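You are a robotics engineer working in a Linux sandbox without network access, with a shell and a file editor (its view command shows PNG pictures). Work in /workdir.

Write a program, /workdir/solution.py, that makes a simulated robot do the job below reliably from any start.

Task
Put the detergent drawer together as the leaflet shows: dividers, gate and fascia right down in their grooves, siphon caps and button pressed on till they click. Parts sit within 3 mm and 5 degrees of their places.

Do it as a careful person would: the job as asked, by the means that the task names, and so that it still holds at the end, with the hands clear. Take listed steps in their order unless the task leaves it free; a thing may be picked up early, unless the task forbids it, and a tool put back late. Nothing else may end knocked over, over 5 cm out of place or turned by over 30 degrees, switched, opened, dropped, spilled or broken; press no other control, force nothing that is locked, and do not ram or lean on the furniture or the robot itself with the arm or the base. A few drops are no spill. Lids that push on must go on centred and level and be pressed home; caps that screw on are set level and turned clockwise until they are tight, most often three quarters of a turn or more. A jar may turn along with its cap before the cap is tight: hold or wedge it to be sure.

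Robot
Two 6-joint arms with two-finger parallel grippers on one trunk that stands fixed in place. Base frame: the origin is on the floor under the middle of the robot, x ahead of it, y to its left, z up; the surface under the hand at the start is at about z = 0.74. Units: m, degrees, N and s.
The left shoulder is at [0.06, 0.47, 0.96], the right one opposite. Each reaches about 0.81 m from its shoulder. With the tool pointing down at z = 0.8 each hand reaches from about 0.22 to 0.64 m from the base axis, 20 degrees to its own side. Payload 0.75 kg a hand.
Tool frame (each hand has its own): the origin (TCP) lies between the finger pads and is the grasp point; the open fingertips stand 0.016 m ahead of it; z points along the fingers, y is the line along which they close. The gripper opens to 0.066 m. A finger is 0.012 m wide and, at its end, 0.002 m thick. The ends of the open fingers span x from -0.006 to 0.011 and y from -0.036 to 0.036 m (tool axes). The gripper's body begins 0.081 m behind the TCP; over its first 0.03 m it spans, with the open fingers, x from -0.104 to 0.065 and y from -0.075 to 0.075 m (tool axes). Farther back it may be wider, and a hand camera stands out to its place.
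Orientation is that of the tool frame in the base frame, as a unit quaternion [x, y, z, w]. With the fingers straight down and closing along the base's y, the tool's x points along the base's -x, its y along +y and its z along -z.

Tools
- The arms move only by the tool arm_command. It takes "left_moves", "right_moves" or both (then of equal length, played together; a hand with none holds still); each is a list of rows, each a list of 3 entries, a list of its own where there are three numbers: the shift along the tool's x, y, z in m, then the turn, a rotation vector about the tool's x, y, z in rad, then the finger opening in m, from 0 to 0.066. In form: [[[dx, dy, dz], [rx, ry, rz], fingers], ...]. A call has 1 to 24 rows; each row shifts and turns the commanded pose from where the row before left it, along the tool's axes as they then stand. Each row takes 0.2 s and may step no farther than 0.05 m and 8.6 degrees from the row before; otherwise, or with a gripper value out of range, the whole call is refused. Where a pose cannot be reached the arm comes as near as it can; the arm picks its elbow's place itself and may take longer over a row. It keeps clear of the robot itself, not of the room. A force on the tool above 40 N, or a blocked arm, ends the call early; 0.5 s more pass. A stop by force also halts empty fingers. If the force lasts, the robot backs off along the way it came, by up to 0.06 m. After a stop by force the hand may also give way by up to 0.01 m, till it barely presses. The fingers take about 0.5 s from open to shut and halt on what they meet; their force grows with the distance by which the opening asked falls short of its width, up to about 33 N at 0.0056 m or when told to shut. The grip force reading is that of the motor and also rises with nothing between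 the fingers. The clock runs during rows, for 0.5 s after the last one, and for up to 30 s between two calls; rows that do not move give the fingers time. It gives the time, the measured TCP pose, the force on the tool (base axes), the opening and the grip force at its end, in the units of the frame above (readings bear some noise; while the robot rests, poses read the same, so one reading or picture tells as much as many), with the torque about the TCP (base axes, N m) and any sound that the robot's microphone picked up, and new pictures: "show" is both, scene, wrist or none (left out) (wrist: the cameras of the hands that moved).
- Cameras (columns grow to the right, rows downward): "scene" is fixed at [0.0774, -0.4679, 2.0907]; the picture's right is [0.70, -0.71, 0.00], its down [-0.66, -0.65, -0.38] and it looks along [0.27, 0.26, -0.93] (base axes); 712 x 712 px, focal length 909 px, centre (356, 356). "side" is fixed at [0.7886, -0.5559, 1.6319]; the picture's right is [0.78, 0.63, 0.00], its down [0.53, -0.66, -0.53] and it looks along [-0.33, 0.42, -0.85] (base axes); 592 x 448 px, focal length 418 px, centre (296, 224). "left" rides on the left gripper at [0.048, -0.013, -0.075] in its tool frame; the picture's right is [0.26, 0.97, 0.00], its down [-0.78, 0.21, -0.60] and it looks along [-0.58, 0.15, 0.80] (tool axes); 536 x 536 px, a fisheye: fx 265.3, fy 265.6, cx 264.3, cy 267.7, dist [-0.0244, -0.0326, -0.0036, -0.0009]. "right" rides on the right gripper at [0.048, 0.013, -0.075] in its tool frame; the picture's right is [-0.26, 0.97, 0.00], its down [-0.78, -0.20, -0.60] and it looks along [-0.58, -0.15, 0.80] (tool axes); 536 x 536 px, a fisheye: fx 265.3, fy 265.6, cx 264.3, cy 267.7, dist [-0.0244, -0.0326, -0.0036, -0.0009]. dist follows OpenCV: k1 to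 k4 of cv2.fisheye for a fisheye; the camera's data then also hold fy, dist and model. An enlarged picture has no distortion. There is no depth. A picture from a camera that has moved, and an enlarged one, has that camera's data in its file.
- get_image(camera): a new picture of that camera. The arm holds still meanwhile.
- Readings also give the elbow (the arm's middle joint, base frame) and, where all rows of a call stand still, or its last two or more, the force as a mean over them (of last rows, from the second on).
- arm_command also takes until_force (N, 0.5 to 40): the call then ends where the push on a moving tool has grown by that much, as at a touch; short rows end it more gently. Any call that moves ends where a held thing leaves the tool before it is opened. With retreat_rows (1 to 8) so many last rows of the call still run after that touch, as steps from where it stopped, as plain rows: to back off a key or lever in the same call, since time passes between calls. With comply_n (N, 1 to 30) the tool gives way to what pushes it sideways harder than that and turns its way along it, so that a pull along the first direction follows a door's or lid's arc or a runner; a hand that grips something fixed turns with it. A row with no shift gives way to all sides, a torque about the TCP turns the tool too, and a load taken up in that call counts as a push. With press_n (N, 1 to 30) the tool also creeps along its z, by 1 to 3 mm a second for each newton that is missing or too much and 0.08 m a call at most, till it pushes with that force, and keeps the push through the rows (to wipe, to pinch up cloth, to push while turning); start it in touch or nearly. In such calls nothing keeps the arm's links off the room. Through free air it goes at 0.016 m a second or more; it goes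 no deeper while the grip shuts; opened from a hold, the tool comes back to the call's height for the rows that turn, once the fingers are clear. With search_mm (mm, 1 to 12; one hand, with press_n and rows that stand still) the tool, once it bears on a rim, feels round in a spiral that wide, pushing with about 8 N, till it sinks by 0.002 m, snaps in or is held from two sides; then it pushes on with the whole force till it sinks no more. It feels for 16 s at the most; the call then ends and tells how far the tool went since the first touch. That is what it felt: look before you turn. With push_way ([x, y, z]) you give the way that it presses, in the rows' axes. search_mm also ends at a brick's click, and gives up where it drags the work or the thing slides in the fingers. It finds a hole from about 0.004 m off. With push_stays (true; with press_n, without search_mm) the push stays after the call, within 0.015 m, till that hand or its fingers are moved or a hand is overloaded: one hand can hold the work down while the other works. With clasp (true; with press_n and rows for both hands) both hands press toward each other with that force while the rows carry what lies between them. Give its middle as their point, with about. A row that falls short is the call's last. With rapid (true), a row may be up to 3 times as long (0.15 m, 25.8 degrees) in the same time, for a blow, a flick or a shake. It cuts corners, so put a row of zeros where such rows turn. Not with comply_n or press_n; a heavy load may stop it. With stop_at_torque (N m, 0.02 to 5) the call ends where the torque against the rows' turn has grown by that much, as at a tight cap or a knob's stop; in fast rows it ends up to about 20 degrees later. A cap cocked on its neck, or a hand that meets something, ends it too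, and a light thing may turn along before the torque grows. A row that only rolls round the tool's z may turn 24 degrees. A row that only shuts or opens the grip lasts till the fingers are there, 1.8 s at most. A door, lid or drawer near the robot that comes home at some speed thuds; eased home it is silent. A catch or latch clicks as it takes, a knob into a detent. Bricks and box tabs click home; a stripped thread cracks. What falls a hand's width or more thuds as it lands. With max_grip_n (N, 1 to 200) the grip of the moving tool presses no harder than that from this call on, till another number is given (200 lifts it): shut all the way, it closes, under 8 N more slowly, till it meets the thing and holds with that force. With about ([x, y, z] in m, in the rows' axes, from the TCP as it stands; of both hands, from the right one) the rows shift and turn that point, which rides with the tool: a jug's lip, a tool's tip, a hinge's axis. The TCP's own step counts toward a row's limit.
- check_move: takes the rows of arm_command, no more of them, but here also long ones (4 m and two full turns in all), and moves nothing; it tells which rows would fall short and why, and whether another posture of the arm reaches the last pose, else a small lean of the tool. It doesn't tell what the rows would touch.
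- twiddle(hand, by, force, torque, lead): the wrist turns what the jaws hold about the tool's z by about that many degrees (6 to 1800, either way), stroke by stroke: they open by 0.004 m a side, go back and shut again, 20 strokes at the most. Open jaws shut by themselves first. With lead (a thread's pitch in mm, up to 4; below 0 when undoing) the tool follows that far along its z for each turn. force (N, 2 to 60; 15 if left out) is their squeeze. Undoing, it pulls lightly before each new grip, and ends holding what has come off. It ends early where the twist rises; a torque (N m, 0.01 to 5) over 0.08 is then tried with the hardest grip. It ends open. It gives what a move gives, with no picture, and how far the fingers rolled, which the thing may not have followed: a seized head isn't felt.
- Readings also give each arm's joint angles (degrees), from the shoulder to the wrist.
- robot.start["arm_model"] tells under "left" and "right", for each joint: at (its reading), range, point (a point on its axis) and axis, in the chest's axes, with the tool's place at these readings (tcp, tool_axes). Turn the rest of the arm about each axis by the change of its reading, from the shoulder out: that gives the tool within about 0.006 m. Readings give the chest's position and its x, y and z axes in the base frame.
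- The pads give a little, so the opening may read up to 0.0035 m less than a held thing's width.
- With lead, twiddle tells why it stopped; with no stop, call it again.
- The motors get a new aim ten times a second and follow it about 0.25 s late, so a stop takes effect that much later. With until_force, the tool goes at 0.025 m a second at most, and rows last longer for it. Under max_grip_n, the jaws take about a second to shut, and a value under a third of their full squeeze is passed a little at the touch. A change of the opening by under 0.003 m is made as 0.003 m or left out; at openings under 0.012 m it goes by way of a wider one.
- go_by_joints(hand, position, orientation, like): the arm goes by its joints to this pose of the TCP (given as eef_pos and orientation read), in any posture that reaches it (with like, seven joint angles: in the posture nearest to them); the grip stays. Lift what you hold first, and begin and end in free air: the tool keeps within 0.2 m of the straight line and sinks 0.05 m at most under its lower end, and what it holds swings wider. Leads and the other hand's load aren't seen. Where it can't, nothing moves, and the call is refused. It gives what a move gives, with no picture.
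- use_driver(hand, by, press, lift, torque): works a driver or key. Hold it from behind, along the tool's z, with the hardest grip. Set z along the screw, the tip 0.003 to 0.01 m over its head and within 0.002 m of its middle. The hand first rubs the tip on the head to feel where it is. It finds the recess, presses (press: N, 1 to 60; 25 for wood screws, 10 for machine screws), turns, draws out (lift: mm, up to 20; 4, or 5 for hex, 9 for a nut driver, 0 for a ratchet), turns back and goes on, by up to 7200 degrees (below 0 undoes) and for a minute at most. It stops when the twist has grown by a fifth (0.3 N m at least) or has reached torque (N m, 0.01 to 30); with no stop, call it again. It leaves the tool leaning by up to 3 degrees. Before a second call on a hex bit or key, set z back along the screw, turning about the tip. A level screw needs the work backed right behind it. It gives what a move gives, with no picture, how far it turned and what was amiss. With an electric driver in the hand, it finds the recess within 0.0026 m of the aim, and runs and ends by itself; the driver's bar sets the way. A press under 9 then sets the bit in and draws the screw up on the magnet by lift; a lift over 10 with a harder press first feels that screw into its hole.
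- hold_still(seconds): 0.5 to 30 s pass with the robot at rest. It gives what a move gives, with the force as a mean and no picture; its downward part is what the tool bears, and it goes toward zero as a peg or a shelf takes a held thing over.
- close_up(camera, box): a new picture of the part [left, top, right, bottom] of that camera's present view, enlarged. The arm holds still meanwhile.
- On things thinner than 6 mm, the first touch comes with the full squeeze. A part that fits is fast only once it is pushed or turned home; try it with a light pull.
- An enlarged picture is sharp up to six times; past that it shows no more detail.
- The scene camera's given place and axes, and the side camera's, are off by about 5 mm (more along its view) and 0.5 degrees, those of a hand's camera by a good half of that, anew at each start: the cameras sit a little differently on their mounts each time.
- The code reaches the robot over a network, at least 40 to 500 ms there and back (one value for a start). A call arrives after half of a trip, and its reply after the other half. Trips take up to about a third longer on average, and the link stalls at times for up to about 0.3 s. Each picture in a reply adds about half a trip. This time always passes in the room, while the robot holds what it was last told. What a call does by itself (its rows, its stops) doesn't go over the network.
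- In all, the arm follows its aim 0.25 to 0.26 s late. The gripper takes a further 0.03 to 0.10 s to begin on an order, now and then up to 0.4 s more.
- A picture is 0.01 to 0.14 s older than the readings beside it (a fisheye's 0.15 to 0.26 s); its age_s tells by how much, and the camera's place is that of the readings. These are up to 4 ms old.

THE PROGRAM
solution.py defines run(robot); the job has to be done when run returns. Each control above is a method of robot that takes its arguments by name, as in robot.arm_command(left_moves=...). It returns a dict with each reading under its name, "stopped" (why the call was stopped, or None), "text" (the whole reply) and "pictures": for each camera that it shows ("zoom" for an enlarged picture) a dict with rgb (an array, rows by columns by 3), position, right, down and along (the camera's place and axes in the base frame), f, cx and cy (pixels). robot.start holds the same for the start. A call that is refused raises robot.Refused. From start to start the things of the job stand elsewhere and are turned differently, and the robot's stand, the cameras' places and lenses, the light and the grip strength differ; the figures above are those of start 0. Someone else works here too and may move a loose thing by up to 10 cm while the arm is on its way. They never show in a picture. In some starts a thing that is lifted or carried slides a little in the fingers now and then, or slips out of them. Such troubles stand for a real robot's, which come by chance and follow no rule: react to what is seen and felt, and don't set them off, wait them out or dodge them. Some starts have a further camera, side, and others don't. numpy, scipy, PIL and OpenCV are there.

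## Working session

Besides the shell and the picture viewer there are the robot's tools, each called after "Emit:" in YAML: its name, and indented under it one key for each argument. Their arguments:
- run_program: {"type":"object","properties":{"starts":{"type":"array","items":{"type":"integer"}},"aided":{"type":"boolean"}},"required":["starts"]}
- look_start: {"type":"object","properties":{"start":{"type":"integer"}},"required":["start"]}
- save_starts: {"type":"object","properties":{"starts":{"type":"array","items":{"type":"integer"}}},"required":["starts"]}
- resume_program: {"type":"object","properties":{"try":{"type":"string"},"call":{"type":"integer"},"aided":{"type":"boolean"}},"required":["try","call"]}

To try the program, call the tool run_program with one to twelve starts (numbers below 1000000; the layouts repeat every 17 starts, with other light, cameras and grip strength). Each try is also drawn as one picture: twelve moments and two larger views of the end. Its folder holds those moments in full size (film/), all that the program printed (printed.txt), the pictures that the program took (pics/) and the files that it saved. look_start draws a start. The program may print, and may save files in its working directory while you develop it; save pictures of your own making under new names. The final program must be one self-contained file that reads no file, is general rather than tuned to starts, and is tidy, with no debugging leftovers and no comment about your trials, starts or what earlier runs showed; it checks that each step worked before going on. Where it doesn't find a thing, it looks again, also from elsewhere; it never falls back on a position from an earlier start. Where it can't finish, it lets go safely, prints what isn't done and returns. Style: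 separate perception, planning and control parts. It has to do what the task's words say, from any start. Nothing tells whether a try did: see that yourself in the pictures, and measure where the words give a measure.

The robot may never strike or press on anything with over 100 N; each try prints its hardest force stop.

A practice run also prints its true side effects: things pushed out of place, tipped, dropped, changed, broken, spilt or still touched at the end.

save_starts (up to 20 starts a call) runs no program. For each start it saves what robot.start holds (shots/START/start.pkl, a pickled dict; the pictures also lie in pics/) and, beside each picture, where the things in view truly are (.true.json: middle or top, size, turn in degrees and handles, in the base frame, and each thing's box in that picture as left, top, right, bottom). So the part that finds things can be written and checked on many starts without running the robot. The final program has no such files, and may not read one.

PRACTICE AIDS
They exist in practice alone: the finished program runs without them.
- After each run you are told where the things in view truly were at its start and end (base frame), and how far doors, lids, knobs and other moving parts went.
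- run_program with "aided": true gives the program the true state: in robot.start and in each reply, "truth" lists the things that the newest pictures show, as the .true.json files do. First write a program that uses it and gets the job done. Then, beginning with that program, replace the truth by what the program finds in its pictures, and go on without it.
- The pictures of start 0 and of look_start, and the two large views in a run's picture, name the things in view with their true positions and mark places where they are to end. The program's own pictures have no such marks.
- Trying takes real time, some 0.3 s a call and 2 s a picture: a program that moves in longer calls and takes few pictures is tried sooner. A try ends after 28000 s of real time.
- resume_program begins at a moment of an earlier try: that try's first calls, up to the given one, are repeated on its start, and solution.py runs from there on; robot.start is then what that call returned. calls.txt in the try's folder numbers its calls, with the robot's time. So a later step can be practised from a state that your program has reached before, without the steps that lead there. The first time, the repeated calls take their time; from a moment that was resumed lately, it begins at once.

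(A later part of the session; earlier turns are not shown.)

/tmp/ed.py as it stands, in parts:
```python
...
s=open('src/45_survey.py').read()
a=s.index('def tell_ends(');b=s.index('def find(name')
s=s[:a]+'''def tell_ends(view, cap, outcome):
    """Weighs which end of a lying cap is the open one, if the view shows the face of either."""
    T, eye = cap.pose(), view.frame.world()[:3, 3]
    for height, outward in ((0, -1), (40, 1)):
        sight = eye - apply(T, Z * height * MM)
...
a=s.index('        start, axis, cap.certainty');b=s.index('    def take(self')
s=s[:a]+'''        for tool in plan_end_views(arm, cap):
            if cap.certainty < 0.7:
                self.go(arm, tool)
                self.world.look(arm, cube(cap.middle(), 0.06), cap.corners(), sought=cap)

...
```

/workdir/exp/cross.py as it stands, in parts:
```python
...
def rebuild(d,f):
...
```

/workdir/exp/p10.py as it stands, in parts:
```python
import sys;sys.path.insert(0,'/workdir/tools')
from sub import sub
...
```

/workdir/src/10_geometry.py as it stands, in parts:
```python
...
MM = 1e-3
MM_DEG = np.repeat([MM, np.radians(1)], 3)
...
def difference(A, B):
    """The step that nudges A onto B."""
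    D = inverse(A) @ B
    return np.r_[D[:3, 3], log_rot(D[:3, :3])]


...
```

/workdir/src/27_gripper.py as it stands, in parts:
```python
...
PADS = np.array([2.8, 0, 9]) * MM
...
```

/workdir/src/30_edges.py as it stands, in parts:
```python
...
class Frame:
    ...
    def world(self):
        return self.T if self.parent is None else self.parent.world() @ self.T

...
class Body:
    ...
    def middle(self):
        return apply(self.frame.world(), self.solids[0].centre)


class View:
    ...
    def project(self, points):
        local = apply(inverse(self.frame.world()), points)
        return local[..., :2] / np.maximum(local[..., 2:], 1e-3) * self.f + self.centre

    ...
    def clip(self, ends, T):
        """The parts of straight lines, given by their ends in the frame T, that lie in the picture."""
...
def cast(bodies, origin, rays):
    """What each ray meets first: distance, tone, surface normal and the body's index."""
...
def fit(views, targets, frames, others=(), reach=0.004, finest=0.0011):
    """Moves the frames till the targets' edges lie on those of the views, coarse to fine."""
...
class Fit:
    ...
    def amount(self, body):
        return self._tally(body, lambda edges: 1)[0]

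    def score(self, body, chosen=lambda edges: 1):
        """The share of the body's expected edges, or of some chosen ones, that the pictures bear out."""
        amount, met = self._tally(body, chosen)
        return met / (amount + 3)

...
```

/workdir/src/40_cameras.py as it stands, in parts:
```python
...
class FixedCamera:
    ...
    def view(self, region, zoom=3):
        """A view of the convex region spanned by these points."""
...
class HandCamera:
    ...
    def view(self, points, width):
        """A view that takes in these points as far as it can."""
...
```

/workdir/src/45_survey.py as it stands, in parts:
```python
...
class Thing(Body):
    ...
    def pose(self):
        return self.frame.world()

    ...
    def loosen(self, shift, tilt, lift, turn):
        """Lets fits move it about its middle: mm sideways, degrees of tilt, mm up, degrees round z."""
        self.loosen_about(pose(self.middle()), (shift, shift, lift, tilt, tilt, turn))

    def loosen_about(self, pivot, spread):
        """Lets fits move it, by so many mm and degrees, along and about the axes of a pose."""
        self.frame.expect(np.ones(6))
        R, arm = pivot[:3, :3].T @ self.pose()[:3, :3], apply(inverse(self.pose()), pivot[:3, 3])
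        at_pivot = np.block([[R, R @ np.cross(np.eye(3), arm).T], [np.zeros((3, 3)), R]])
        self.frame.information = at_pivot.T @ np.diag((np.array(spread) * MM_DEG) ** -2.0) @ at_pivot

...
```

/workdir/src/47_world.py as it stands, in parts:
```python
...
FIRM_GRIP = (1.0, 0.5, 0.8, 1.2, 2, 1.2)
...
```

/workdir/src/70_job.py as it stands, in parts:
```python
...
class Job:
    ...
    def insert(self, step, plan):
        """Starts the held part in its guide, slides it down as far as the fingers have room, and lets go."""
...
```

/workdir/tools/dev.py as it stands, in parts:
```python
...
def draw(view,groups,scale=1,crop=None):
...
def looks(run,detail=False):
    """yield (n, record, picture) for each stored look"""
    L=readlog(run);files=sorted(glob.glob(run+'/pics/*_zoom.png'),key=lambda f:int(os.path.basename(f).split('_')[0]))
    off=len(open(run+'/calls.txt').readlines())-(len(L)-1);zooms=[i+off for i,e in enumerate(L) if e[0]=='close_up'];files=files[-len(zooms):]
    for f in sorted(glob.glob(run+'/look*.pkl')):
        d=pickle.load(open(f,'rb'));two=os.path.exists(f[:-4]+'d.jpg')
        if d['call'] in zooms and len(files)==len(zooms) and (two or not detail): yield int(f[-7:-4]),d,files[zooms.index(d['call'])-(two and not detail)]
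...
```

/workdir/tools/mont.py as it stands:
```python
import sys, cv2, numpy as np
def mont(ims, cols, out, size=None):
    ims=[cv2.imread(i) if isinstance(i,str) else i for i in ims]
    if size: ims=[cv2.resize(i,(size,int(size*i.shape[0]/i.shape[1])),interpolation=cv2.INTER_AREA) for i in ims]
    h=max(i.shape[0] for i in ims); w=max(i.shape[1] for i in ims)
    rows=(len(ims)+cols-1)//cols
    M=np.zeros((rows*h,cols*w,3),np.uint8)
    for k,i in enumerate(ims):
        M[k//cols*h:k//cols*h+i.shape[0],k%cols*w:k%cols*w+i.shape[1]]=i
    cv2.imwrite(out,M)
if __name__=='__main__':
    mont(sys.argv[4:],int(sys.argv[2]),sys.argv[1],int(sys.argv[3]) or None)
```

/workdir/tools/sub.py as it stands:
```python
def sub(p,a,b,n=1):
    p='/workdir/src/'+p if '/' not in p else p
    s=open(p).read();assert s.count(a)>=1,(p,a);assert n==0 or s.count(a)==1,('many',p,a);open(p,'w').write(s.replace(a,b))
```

```bash
cd /workdir && rm -f view/a.png; python3 - <<'EOF'
import sys;sys.path.insert(0,'tools')
from dev import *
ims=[]
for n in (135,136,137,139,141,142):
    im=cv2.imread('runs/037_start52/look%03d.jpg'%n);d=pickle.load(open('runs/037_start52/look%03d.pkl'%n,'rb'))
    T=[t[1] for t in d['things'] if t[0]=='button'][0];p=(np.linalg.inv(d['camera'])@T@[0,0,.013,1])[:3];k=1.5 if im.shape[0]<1200 else 1
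    c=((p[:2]/p[2]*d['f']+d['centre'])*k).astype(int);r=int(.03*d['f']*k/p[2]);im=cv2.copyMakeBorder(im,r,r,r,r,0)[c[1]:c[1]+2*r,c[0]:c[0]+2*r]
    cv2.imwrite('view/t%d.png'%n,cv2.resize(im,(460,460),interpolation=cv2.INTER_CUBIC));ims.append('view/t%d.png'%n)
for n in ('143d','146d','152d','157d'):
    ims.append('runs/037_start52/look%s.jpg'%n)
mont(ims,5,'view/a.png',380)
EOF
sed -n '/^def button_shape/,/^def /p' src/25_shapes.py
```

```text
def button_shape():
    arc = np.linspace(0, np.pi / 2, 4)
    octant = [(6 + 2 * np.cos(a) * np.cos(b), 9 + 2 * np.sin(a) * np.cos(b), 5 + 2 * np.sin(b)) for a in arc for b in arc]
    head = [np.multiply(point, signs) + (0, 0, 19) for point in octant for signs in box(*[(-1, 1)] * 3)]
    stem = box((-4, 4), (-6, 6), (1.5, 12)) + box((-2.8, 2.8), (-4.8, 4.8), (0,))
    return solids("orange", head, stem, box((-4.8, 4.8), (-8, 8), (26, 26.5)))


def divider_board_shape():
```

View /workdir/view/a.png

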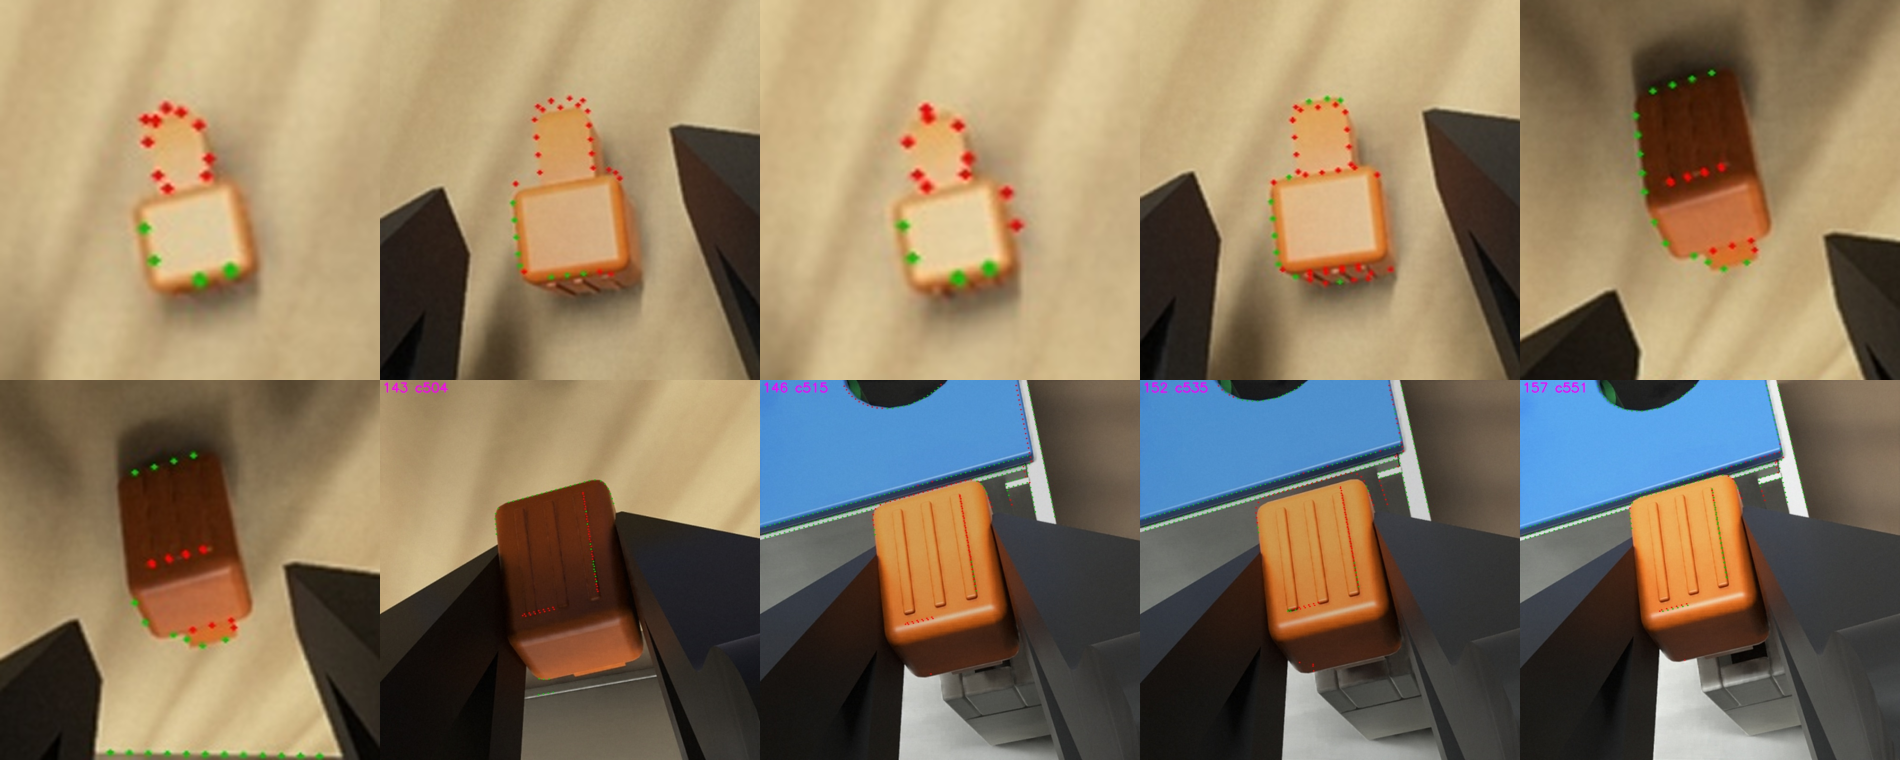

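```bash
cd /workdir && sed -n '/^class Edges/,/^def sweep/p' src/30_edges.py; sed -n '/^class Solid/,/^def /p' src/25_shapes.py src/30_edges.py src/10_geometry.py | head -50
```

```text
class Edges:
    """Points on the edges of a body that a view should show, and what the view has there."""

    def __init__(self, view, body, bodies, spacing, reach):
        self.view, self.body = view, body
        self._choose_points(spacing)
        if len(self.points):
            self._keep_visible([b for b in bodies if b is not body] + view.blockers, reach)
        if len(self.points):
            self._read_profiles(reach)

    def _choose_points(self, spacing):
        view, T = self.view, self.body.frame.world()
        eye = apply(inverse(T), view.frame.world()[:3, 3])
        ends = []
        for solid in self.body.solids:
            facing = (solid.normals @ eye > solid.offsets)[solid.edge_faces]
            pair = solid.normals[solid.edge_faces]
            sharp = (pair[:, 0] * pair[:, 1]).sum(1) < 0.85
            ends.append(solid.corners[solid.edges[(facing[:, 0] != facing[:, 1]) | (facing.all(1) & sharp)]])
        ends = view.clip(np.concatenate(ends), T)
        pixels = view.project(apply(T, ends))
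        length = norm(pixels[:, 1] - pixels[:, 0], axis=1)
        counts = np.round(np.where(length > 2.5, np.maximum(length / spacing, 1), 0)).astype(int)
        edge = np.repeat(np.arange(len(ends)), counts)
        share = (np.arange(len(edge)) - np.repeat(np.cumsum(counts) - counts, counts) + 0.5) / counts[edge]
        near, far = apply(inverse(view.frame.world()) @ T, ends[edge])[..., 2].T
        along = ends[edge, 1] - ends[edge, 0]
        self.points = ends[edge, 0] + along * (share * near / (share * near + (1 - share) * far))[:, None]
        self.along = unit(along)
        self.weight = np.minimum(length[edge] / counts[edge] / spacing, 1.0)
        self.pixels = view.project(apply(T, self.points))
        tangent = unit(pixels[edge, 1] - pixels[edge, 0])
        self.normal = np.c_[-tangent[:, 1], tangent[:, 0]]

    def _keep(self, rows):
        for name in ("points", "along", "pixels", "normal", "weight"):
            setattr(self, name, getattr(self, name)[rows])

    def _keep_visible(self, others, reach):
        view, count = self.view, len(self.points)
        eye = view.frame.world()[:3, 3]
        distance = norm(apply(self.body.frame.world(), self.points) - eye, axis=1)
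        sides = np.concatenate([self.pixels - 0.25 * self.normal, self.pixels + 0.25 * self.normal])
        depth, tone, normal, owner = (a.reshape((2, count) + a.shape[1:]) for a in
                                      cast([self.body] + others, eye, view.rays(sides)))
        slack = np.maximum(0.4 * MM, 3 * distance / view.f)
        seen = (depth > distance - slack).all(0) & (owner == 0).any(0)
        step = (depth.max(0) > distance + 3 * slack)
        crease = (normal[0] * normal[1]).sum(1) < 0.85
        keep = seen & (step | crease | (tone[0] != tone[1])) & (tone != TONE["robot"]).all(0)
        shade = LIGHTNESS[tone] * (0.6 + 0.4 * np.clip(normal[..., 2], 0, 1))
        contrast = np.nan_to_num(np.log(shade[1] / shade[0]))
        self._keep(keep)
        self.tones = tone[:, keep]
        self.polarity = np.where(np.abs(contrast) > 0.4, np.sign(contrast), 0)[keep]
        outline = self.tones[0] != self.tones[1]
        self.weight = self.weight * np.where(outline, 1.0, 0.5)
        self.outline = outline

    def _read_profiles(self, reach):
        view = self.view
        self.pitch = max(1.0, reach / 16)
        image = view.image if self.pitch < 1.5 else cv2.GaussianBlur(view.image, (0, 0), 0.5 * self.pitch)
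        count = int(np.ceil(reach / self.pitch)) + 2
        offsets = np.arange(-count, count + 1) * self.pitch
        line = self.pixels[:, None] + offsets[:, None] * self.normal[:, None]
        tangent = np.c_[self.normal[:, 1], -self.normal[:, 0]][:, None] * 1.5 * self.pitch
        back, middle, ahead = (view.sample(line + k * tangent, image) for k in (-1, 0, 1))
        colours = (back + middle + ahead) / 3
        level = colours.mean(2)
        scale = 25.0 + (level[:, 1:-3] + level[:, 3:-1]) / 2
        change = (colours[:, 3:-1] - colours[:, 1:-3]) / scale[..., None]
        lengthwise = norm((ahead - back)[:, 2:-2], axis=2) / scale / 1.5
        strength = np.maximum(norm(change, axis=2) - 1.5 * lengthwise, 0)
        wrong_way = change.sum(2) * self.polarity[:, None] < 0
        suits = 1.0
        for side, near, beyond in ((0, colours[:, :-4], colours[:, 4:]), (1, colours[:, 4:], colours[:, :-4])):
            unblurred = np.maximum(near + 0.3 * (near - beyond), 0.4 * near)
            suits = suits * np.maximum(tone_match(self.tones[side], near), tone_match(self.tones[side], unblurred, False))
            vivid = np.isin(self.tones[side], [TONE[t] for t in ("blue", "green", "orange")]) & self.outline
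            suits *= 1 - 0.8 * vivid[:, None] * tone_match(self.tones[side], beyond, False) ** 2 * (self.pitch > 1.5)
            wrong_way[vivid] = False
        slope = norm(colours[:, 3:-1] - colours[:, 1:-3], axis=2)
        left, centre, right = slope[:, :-2], slope[:, 1:-1], slope[:, 2:]
        peak = (centre > left) & (centre >= right)
        fine = 0.5 * (left - right) / np.minimum(left - 2 * centre + right, -1e-6)
        quality = strength ** 2 / (strength ** 2 + 0.12 ** 2) * (0.1 + 0.9 * suits)
        quality = (quality * np.where(wrong_way, 0.1, 1) * view.contains(line[:, 2:-2]))[:, 1:-1] * peak
        best = np.argsort(-quality, axis=1)[:, :5]
        self.quality = np.take_along_axis(quality, best, 1)
        self.found = np.take_along_axis(offsets[3:-3] + self.pitch * np.clip(fine, -0.5, 0.5), best, 1)

    def offsets(self, T=None):
        """How far the points now lie, along their normals, from where they were laid out."""
        T = self.body.frame.world() if T is None else T
        return ((self.view.project(apply(T, self.points)) - self.pixels) * self.normal).sum(1)

    def pull(self, sigma):
        """For each point: how far its edge is away in pixels, and how much that is to be trusted."""
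        miss = self.found - self.offsets()[:, None]
        belief = self.quality * np.exp(-0.5 * (miss / sigma) ** 2)
        total = belief.sum(1) + 1e-9
        return (belief * miss).sum(1) / total, self.weight * total / (total + 0.15)

    def support(self, sigma=1.0):
        """For each point, from 0 to 1, how clearly the picture has an edge right there."""
        miss = self.found - self.offsets()[:, None]
        return (self.quality * np.exp(-0.5 * (miss / sigma) ** 2)).max(1)

    def jacobian(self, frame):
        """Change of the offsets with a nudge of the frame."""
        sign = (frame in self.body.frame.chain()) - (frame in self.view.frame.chain())
        if not sign:
            return np.zeros((len(self.points), 6))
        camera, F = self.view.frame.world(), frame.world()
        world = apply(self.body.frame.world(), self.points)
        local = apply(inverse(camera), world)
        depth = np.maximum(local[:, 2:], 1e-3)
        gradient = np.c_[self.normal, -(self.normal * local[:, :2]).sum(1, keepdims=True) / depth]
        gradient = (gradient * self.view.f / depth) @ camera[:3, :3].T @ F[:3, :3]
        return sign * np.c_[gradient, np.cross(apply(inverse(F), world), gradient)]


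def lay_out(views, targets, others, spacing, reach):
    """Edges of all targets in all views; reach is in metres at the target."""
    result = []
    for view, body in itertools.product(views, targets):
        distance = norm(body.middle() - view.frame.world()[:3, 3])
        pixels = float(np.clip(reach * view.f / distance, 4, 110))
        edges = Edges(view, body, dict.fromkeys([*targets, *others]), spacing, pixels)
        if len(edges.points):
            edges.reach = pixels
            result.append(edges)
    return result


def improve(groups, frames, pulls):
    """One Gauss-Newton step of the frames; pulls holds each group's misses and their weights."""
    size = 6 * len(frames)
    information, gradient = np.zeros((size, size)), np.zeros(size)
    for edges, (miss, weight) in zip(groups, pulls):
        J = np.hstack([edges.jacobian(frame) for frame in frames])
        information += (J * weight[:, None]).T @ J
        gradient += J.T @ (weight * miss)
    for k, frame in enumerate(frames):
        block = slice(6 * k, 6 * k + 6)
        information[block, block] += frame.information
        gradient[block] -= frame.information @ difference(frame.expected, frame.T)
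    for frame, step in zip(frames, np.linalg.solve(information, gradient).reshape(-1, 6)):
        frame.T = nudged(frame.T, step)
    return information


def settle(groups, frames, shares):
    """Draws the edges onto what was found, over a shrinking range."""
    for share in shares:
        pulls = []
        for edges in groups:
            sigma = max(share * edges.reach, 0.9 * edges.pitch)
            miss, trust = edges.pull(sigma)
            pulls.append((miss, trust / (sigma ** 2 * max(1.0, trust.sum() / 60))))
        information = improve(groups, frames, pulls)
    return information


def sweep(view, groups, reach, roll, count=3):
class Solid:
    """A convex piece of a shape, given by its corners in millimetres."""

    def __init__(self, corners, tone):
        self.corners = np.asarray(corners, float) * MM
        self.tone = tone
        hull = ConvexHull(self.corners / MM)
        planes, face_of = [], []
        for equation in hull.equations:
            same = [i for i, p in enumerate(planes) if np.abs(p - equation).max() < 1e-5]
            face_of.append(same[0] if same else len(planes))
            if not same:
                planes.append(equation)
        self.normals = np.array(planes)[:, :3]
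        self.offsets = -np.array(planes)[:, 3] * MM
        edges = {}
        for a, (simplex, neighbours) in enumerate(zip(hull.simplices, hull.neighbors)):
            for k, b in enumerate(neighbours):
                if face_of[a] < face_of[b]:
                    edges[tuple(sorted(np.delete(simplex, k)))] = (face_of[a], face_of[b])
        self.edges = np.array(list(edges))
        self.edge_faces = np.array(list(edges.values()))
        self.centre = (self.corners.min(0) + self.corners.max(0)) / 2
        self.radius = norm(self.corners - self.centre, axis=1).max()

    def cast(self, origin, rays):
        """Distance along each ray to this solid (inf for a miss) and the face that is hit."""
        slopes = rays @ self.normals.T
        room = self.offsets - self.normals @ origin
        slopes[np.abs(slopes) < 1e-12] = 1e-12
        t = room / slopes
        entering = np.where(slopes < 0, t, -np.inf)
        face = entering.argmax(1)
        near = entering[np.arange(len(rays)), face]
        far = np.where(slopes > 0, t, np.inf).min(1)
        return np.where((near < far) & (near > 0), near, np.inf), face

    def distance(self, points):
        """A lower bound of the distance from each point, negative inside."""
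        return (points @ self.normals.T - self.offsets).max(1)


def box(xs, ys, zs):
```

```bash
cd /workdir && cp -r src /tmp/src_before_graze && cat > exp/p11.py <<'EOF'
import sys;sys.path.insert(0,'/workdir/tools')
from sub import sub
sub('30_edges.py','''        sides = np.concatenate([self.pixels - 0.25 * self.normal, self.pixels + 0.25 * self.normal])
        depth, tone, normal, owner = (a.reshape((2, count) + a.shape[1:]) for a in
                                      cast([self.body] + others, eye, view.rays(sides)))
        slack = np.maximum(0.4 * MM, 3 * distance / view.f)
        seen = (depth > distance - slack).all(0) & (owner == 0).any(0)
''','''        rays = view.rays(np.concatenate([self.pixels - 0.25 * self.normal, self.pixels + 0.25 * self.normal]))
        rays, depth, tone, normal, owner = (a.reshape((2, count) + a.shape[1:]) for a in
                                            (rays, *cast([self.body] + others, eye, rays)))
        slack = np.maximum(0.4 * MM, 3 * distance / view.f)
        grazed = (owner == 0) & (np.maximum(distance - depth, 0) * np.abs((normal * rays).sum(-1)) < 0.3 * distance / view.f)
        seen = ((depth > distance - slack) | grazed).all(0) & (owner == 0).any(0)
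''')
EOF
python3 exp/p11.py; cat > exp/cmpfit.py <<'EOF'
"""refit stored looks with the present source: score, amount and pose change of one kind"""
import sys,re;sys.path.insert(0,'tools');sys.path.insert(0,'exp')
from cross import *
np.set_printoptions(precision=2,suppress=True,linewidth=200)
run,name=sys.argv[1:3];ns=[int(a) for a in sys.argv[3:]]
Dt={n:f for n,d,f in looks('runs/'+run,True)};ims=[]
for n,d,f in looks('runs/'+run):
    if n not in ns: continue
    tool,v,th,D=rebuild(d,Dt.get(n,f));t=sorted([t for t in th if t.name==name],key=lambda t:not t.held)[0];T=t.frame.T
    t.loosen_about(tool.T@pose(PADS),FIRM_GRIP) if t.held else t.loosen(1.5,2,.7,2)
    o=fit([v],[t],[t.frame],th,.003,.0008);print(n,round(o.score(t),2),round(o.amount(t)),difference(T,t.frame.T)/MM_DEG)
    im=np.clip(draw(v,o.groups,2),0,255).astype(np.uint8);c=(v.project(t.middle()[None])[0]*2).astype(int);r=int(min(1.5*t.kind.radius,.05)*v.f*2/norm(t.middle()-v.frame.world()[:3,3]))
    c=np.clip(c,0,im.shape[1::-1]);im=cv2.copyMakeBorder(im,r,r,r,r,0)[c[1]:c[1]+2*r,c[0]:c[0]+2*r];cv2.imwrite('view/t%d.png'%n,cv2.resize(im,(460,460),interpolation=cv2.INTER_AREA));ims.append('view/t%d.png'%n)
mont(ims,5,'view/a.png',380)
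EOF
rm -f view/a.png; python3 exp/cmpfit.py 037_start52 button 135 136 137 139 141 142 143 146 152 157
```

```text
135 0.33 15 [-0.36  0.02 -0.36  0.73  0.12 -0.85]
136 0.22 35 [-0.39 -0.24  0.11 -0.37  0.25 -1.89]
137 0.29 14 [-0.21 -0.02 -0.33  0.51  0.29 -0.43]
139 0.32 36 [-0.5  -1.11 -0.32 -2.5   0.43 -1.95]
141 0.54 22 [ 0.21 -0.12 -0.12  0.11  0.3   1.09]
142 0.59 22 [ 0.12 -0.05 -0.09  0.17  0.11  0.7 ]
143 0.59 62 [-0.06 -0.02  0.01 -0.1   0.15 -0.04]
146 0.21 60 [-0.02 -0.1  -0.08 -0.14  0.08  0.01]
152 0.15 64 [ 0.05 -0.31 -0.27 -0.35 -0.    0.06]
157 0.58 58 [ 0.01  0.01  0.01 -0.   -0.02  0.  ]
```

View /workdir/view/a.png

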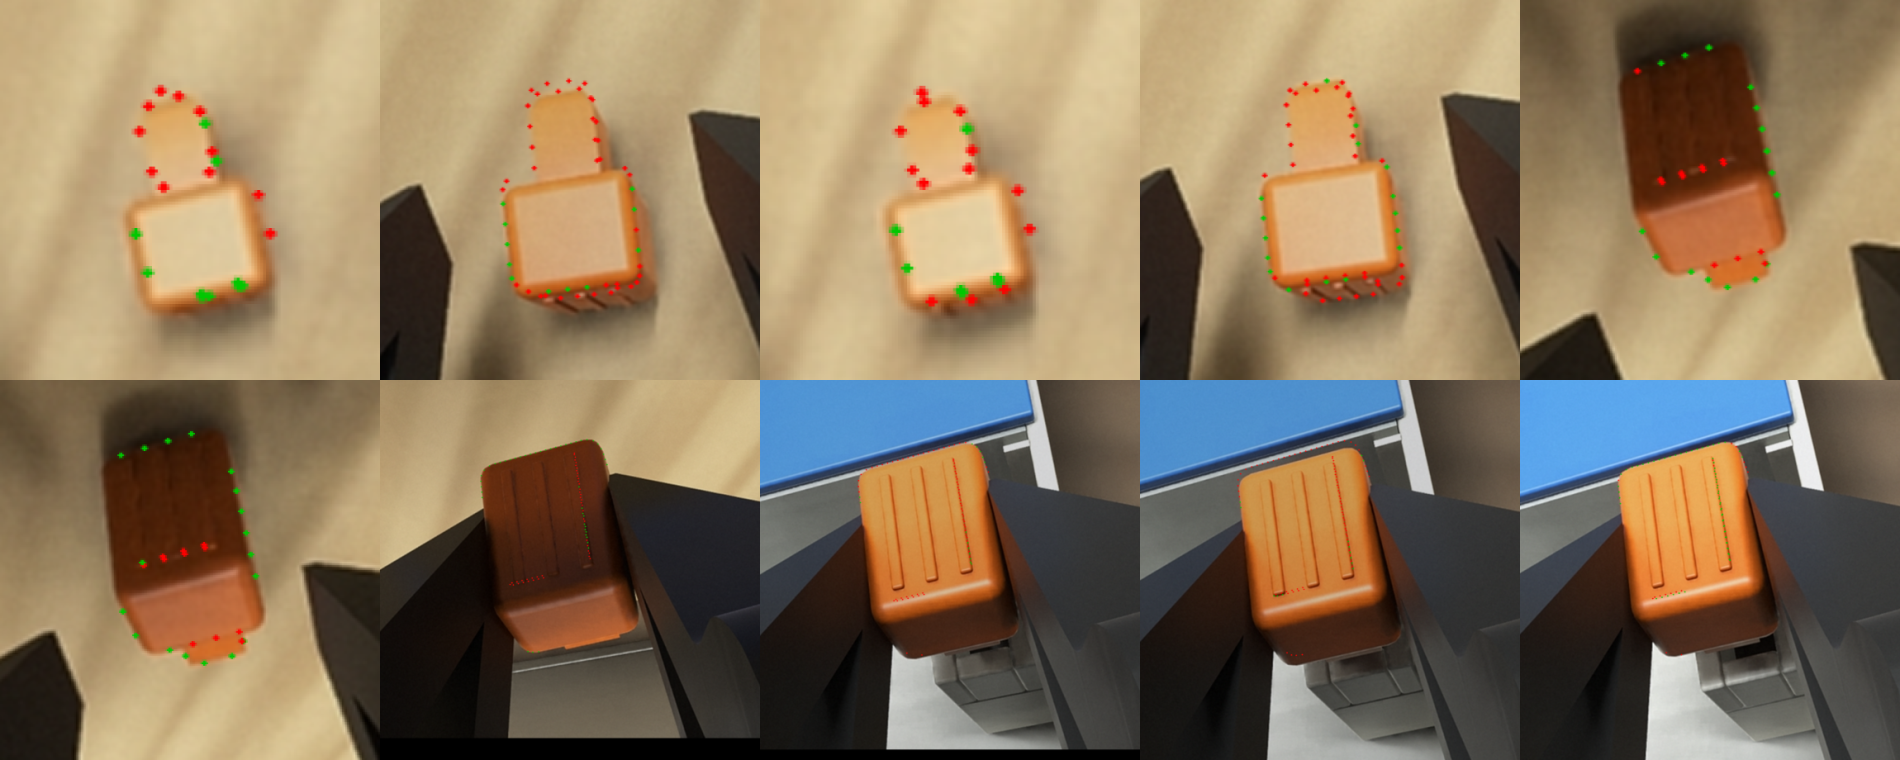

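```bash
cd /workdir; ls; wc -l src/*; cat tools/mk.sh; cat exp/e21.py; cat src/05_dev.py
```

```text
exp
pics
runs
shots
solution.py
src
start0
tools
view
    10 src/00_head.py
    50 src/05_dev.py
   135 src/10_geometry.py
    66 src/20_kinematics.py
   175 src/25_shapes.py
   117 src/27_gripper.py
   389 src/30_edges.py
    64 src/35_calibration.py
   107 src/40_cameras.py
   380 src/45_survey.py
   249 src/47_world.py
   242 src/50_planning.py
   396 src/55_stations.py
   140 src/60_arm.py
   444 src/70_job.py
  2964 total
#!/bin/bash
# dev build: src + experiment
cd /workdir; for f in src/*.py $1; do cat $f; echo; echo; done > solution.py; python3 -c "import ast;ast.parse(open('solution.py').read())"
def run(robot):
    robot=Log(robot);J=Job(robot);J.run()
import pickle as _pickle, time as _time  #DEV
np.set_printoptions(precision=2, suppress=True, linewidth=200)  #DEV
_dev = dict(n=0, calls=0, f=None, on=False, t=0)  #DEV
def note(*words):  #DEV
    if _dev['on']:  #DEV
        _dev['f'] = _dev['f'] or open('notes.txt', 'w')  #DEV
        print('[%d %ds]' % (_dev['calls'], _dev['t']), *words, file=_dev['f'], flush=True)  #DEV
def show(views, outcome, arm, seen):  #DEV
    if not _dev['on']: return  #DEV
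    _dev['n'] += 1  #DEV
    for view, tag in zip(views, ('', 'd', 'e')):  #DEV
        k = 1.5 if view.size[0] < 800 else 1  #DEV
        im = cv2.resize(np.clip(view.rgb[:, :, ::-1], 0, 255).astype(np.uint8), None, fx=k, fy=k, interpolation=cv2.INTER_CUBIC)  #DEV
        for g in outcome.groups:  #DEV
            for p, q in zip(view.project(apply(g.body.frame.world(), g.points)), g.support(1.2 * g.pitch)) if g.view is view else ():  #DEV
                cv2.circle(im, tuple(int(v) for v in ((p + 0.5) * k - 0.5) * 16), 18, (0, 200, 0) if q > 0.4 else (0, 0, 255), -1, cv2.LINE_AA, 4)  #DEV
        cv2.putText(im, '%d c%d' % (_dev['n'], _dev['calls']), (5, 25), 0, 0.9, (255, 0, 255), 2)  #DEV
        cv2.imwrite('look%03d%s.jpg' % (_dev['n'], tag), im)  #DEV
    _pickle.dump(dict(call=_dev['calls'], things=[(t.name, t.pose(), t.held, t.seated) for t in seen], camera=view.frame.world(), tool=arm and arm.tool(), width=arm and arm.width, f=view.f, centre=view.centre), open('look%03d.pkl' % _dev['n'], 'wb'))  #DEV
    note('look', _dev['n'], arm and difference(arm.frame.expected, arm.frame.T) / MM_DEG, ' '.join('%s:%.2f' % (t.name[:5], t.score) for t in seen if outcome.amount(t) > 8))  #DEV
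class Log:  #DEV
    def __init__(s, robot):  #DEV
        s.r = robot; s.start = robot.start; s.Refused = robot.Refused; s.f = open('log.pkl', 'wb'); _dev['on'] = True  #DEV
        s.dump('start', {}, robot.start)  #DEV
    def dump(s, name, kw, r):  #DEV
        d = dict(r); d['pictures'] = {k: {a: b for a, b in v.items() if a != 'rgb'} for k, v in r.get('pictures', {}).items()}  #DEV
        _pickle.dump((name, kw, d, _time.time()), s.f); s.f.flush(); _dev['t'] = r.get('time', _dev['t'])  #DEV
    def __getattr__(s, name):  #DEV
        def f(**kw):  #DEV
            r = getattr(s.r, name)(**kw); _dev['calls'] += 1; s.dump(name, kw, r)  #DEV
            return r  #DEV
        return f  #DEV
def checkpoint(job, label='', **extra):  #DEV
    if not _dev['on']: return  #DEV
    class P(_pickle.Pickler):  #DEV
        def persistent_id(s, o):  #DEV
            if isinstance(o, Log): return ('robot', 0)  #DEV
            if isinstance(o, type) and globals().get(o.__name__) is o and o.__module__ == Log.__module__: return ('class', o.__name__)  #DEV
            if isinstance(o, Kind): return ('kind', [k for k, v in KINDS.items() if v is o][0])  #DEV
            if isinstance(o, list):  #DEV
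                for k, v in KINDS.items():  #DEV
                    if v.solids is o: return ('solids', k)  #DEV
    with open('state%03d.pkl' % _dev['calls'], 'wb') as f: P(f, 2).dump((job, extra, _dev['calls'], _dev['n']))  #DEV
    note('checkpoint', label)  #DEV
def restore(robot, path):  #DEV
    class U(_pickle.Unpickler):  #DEV
        def persistent_load(s, p):  #DEV
            return robot if p[0] == 'robot' else globals()[p[1]] if p[0] == 'class' else KINDS[p[1]] if p[0] == 'kind' else KINDS[p[1]].solids  #DEV
    job, extra, _dev['calls'], _dev['n'] = U(open(path, 'rb')).load()  #DEV
    return job, extra  #DEV
```

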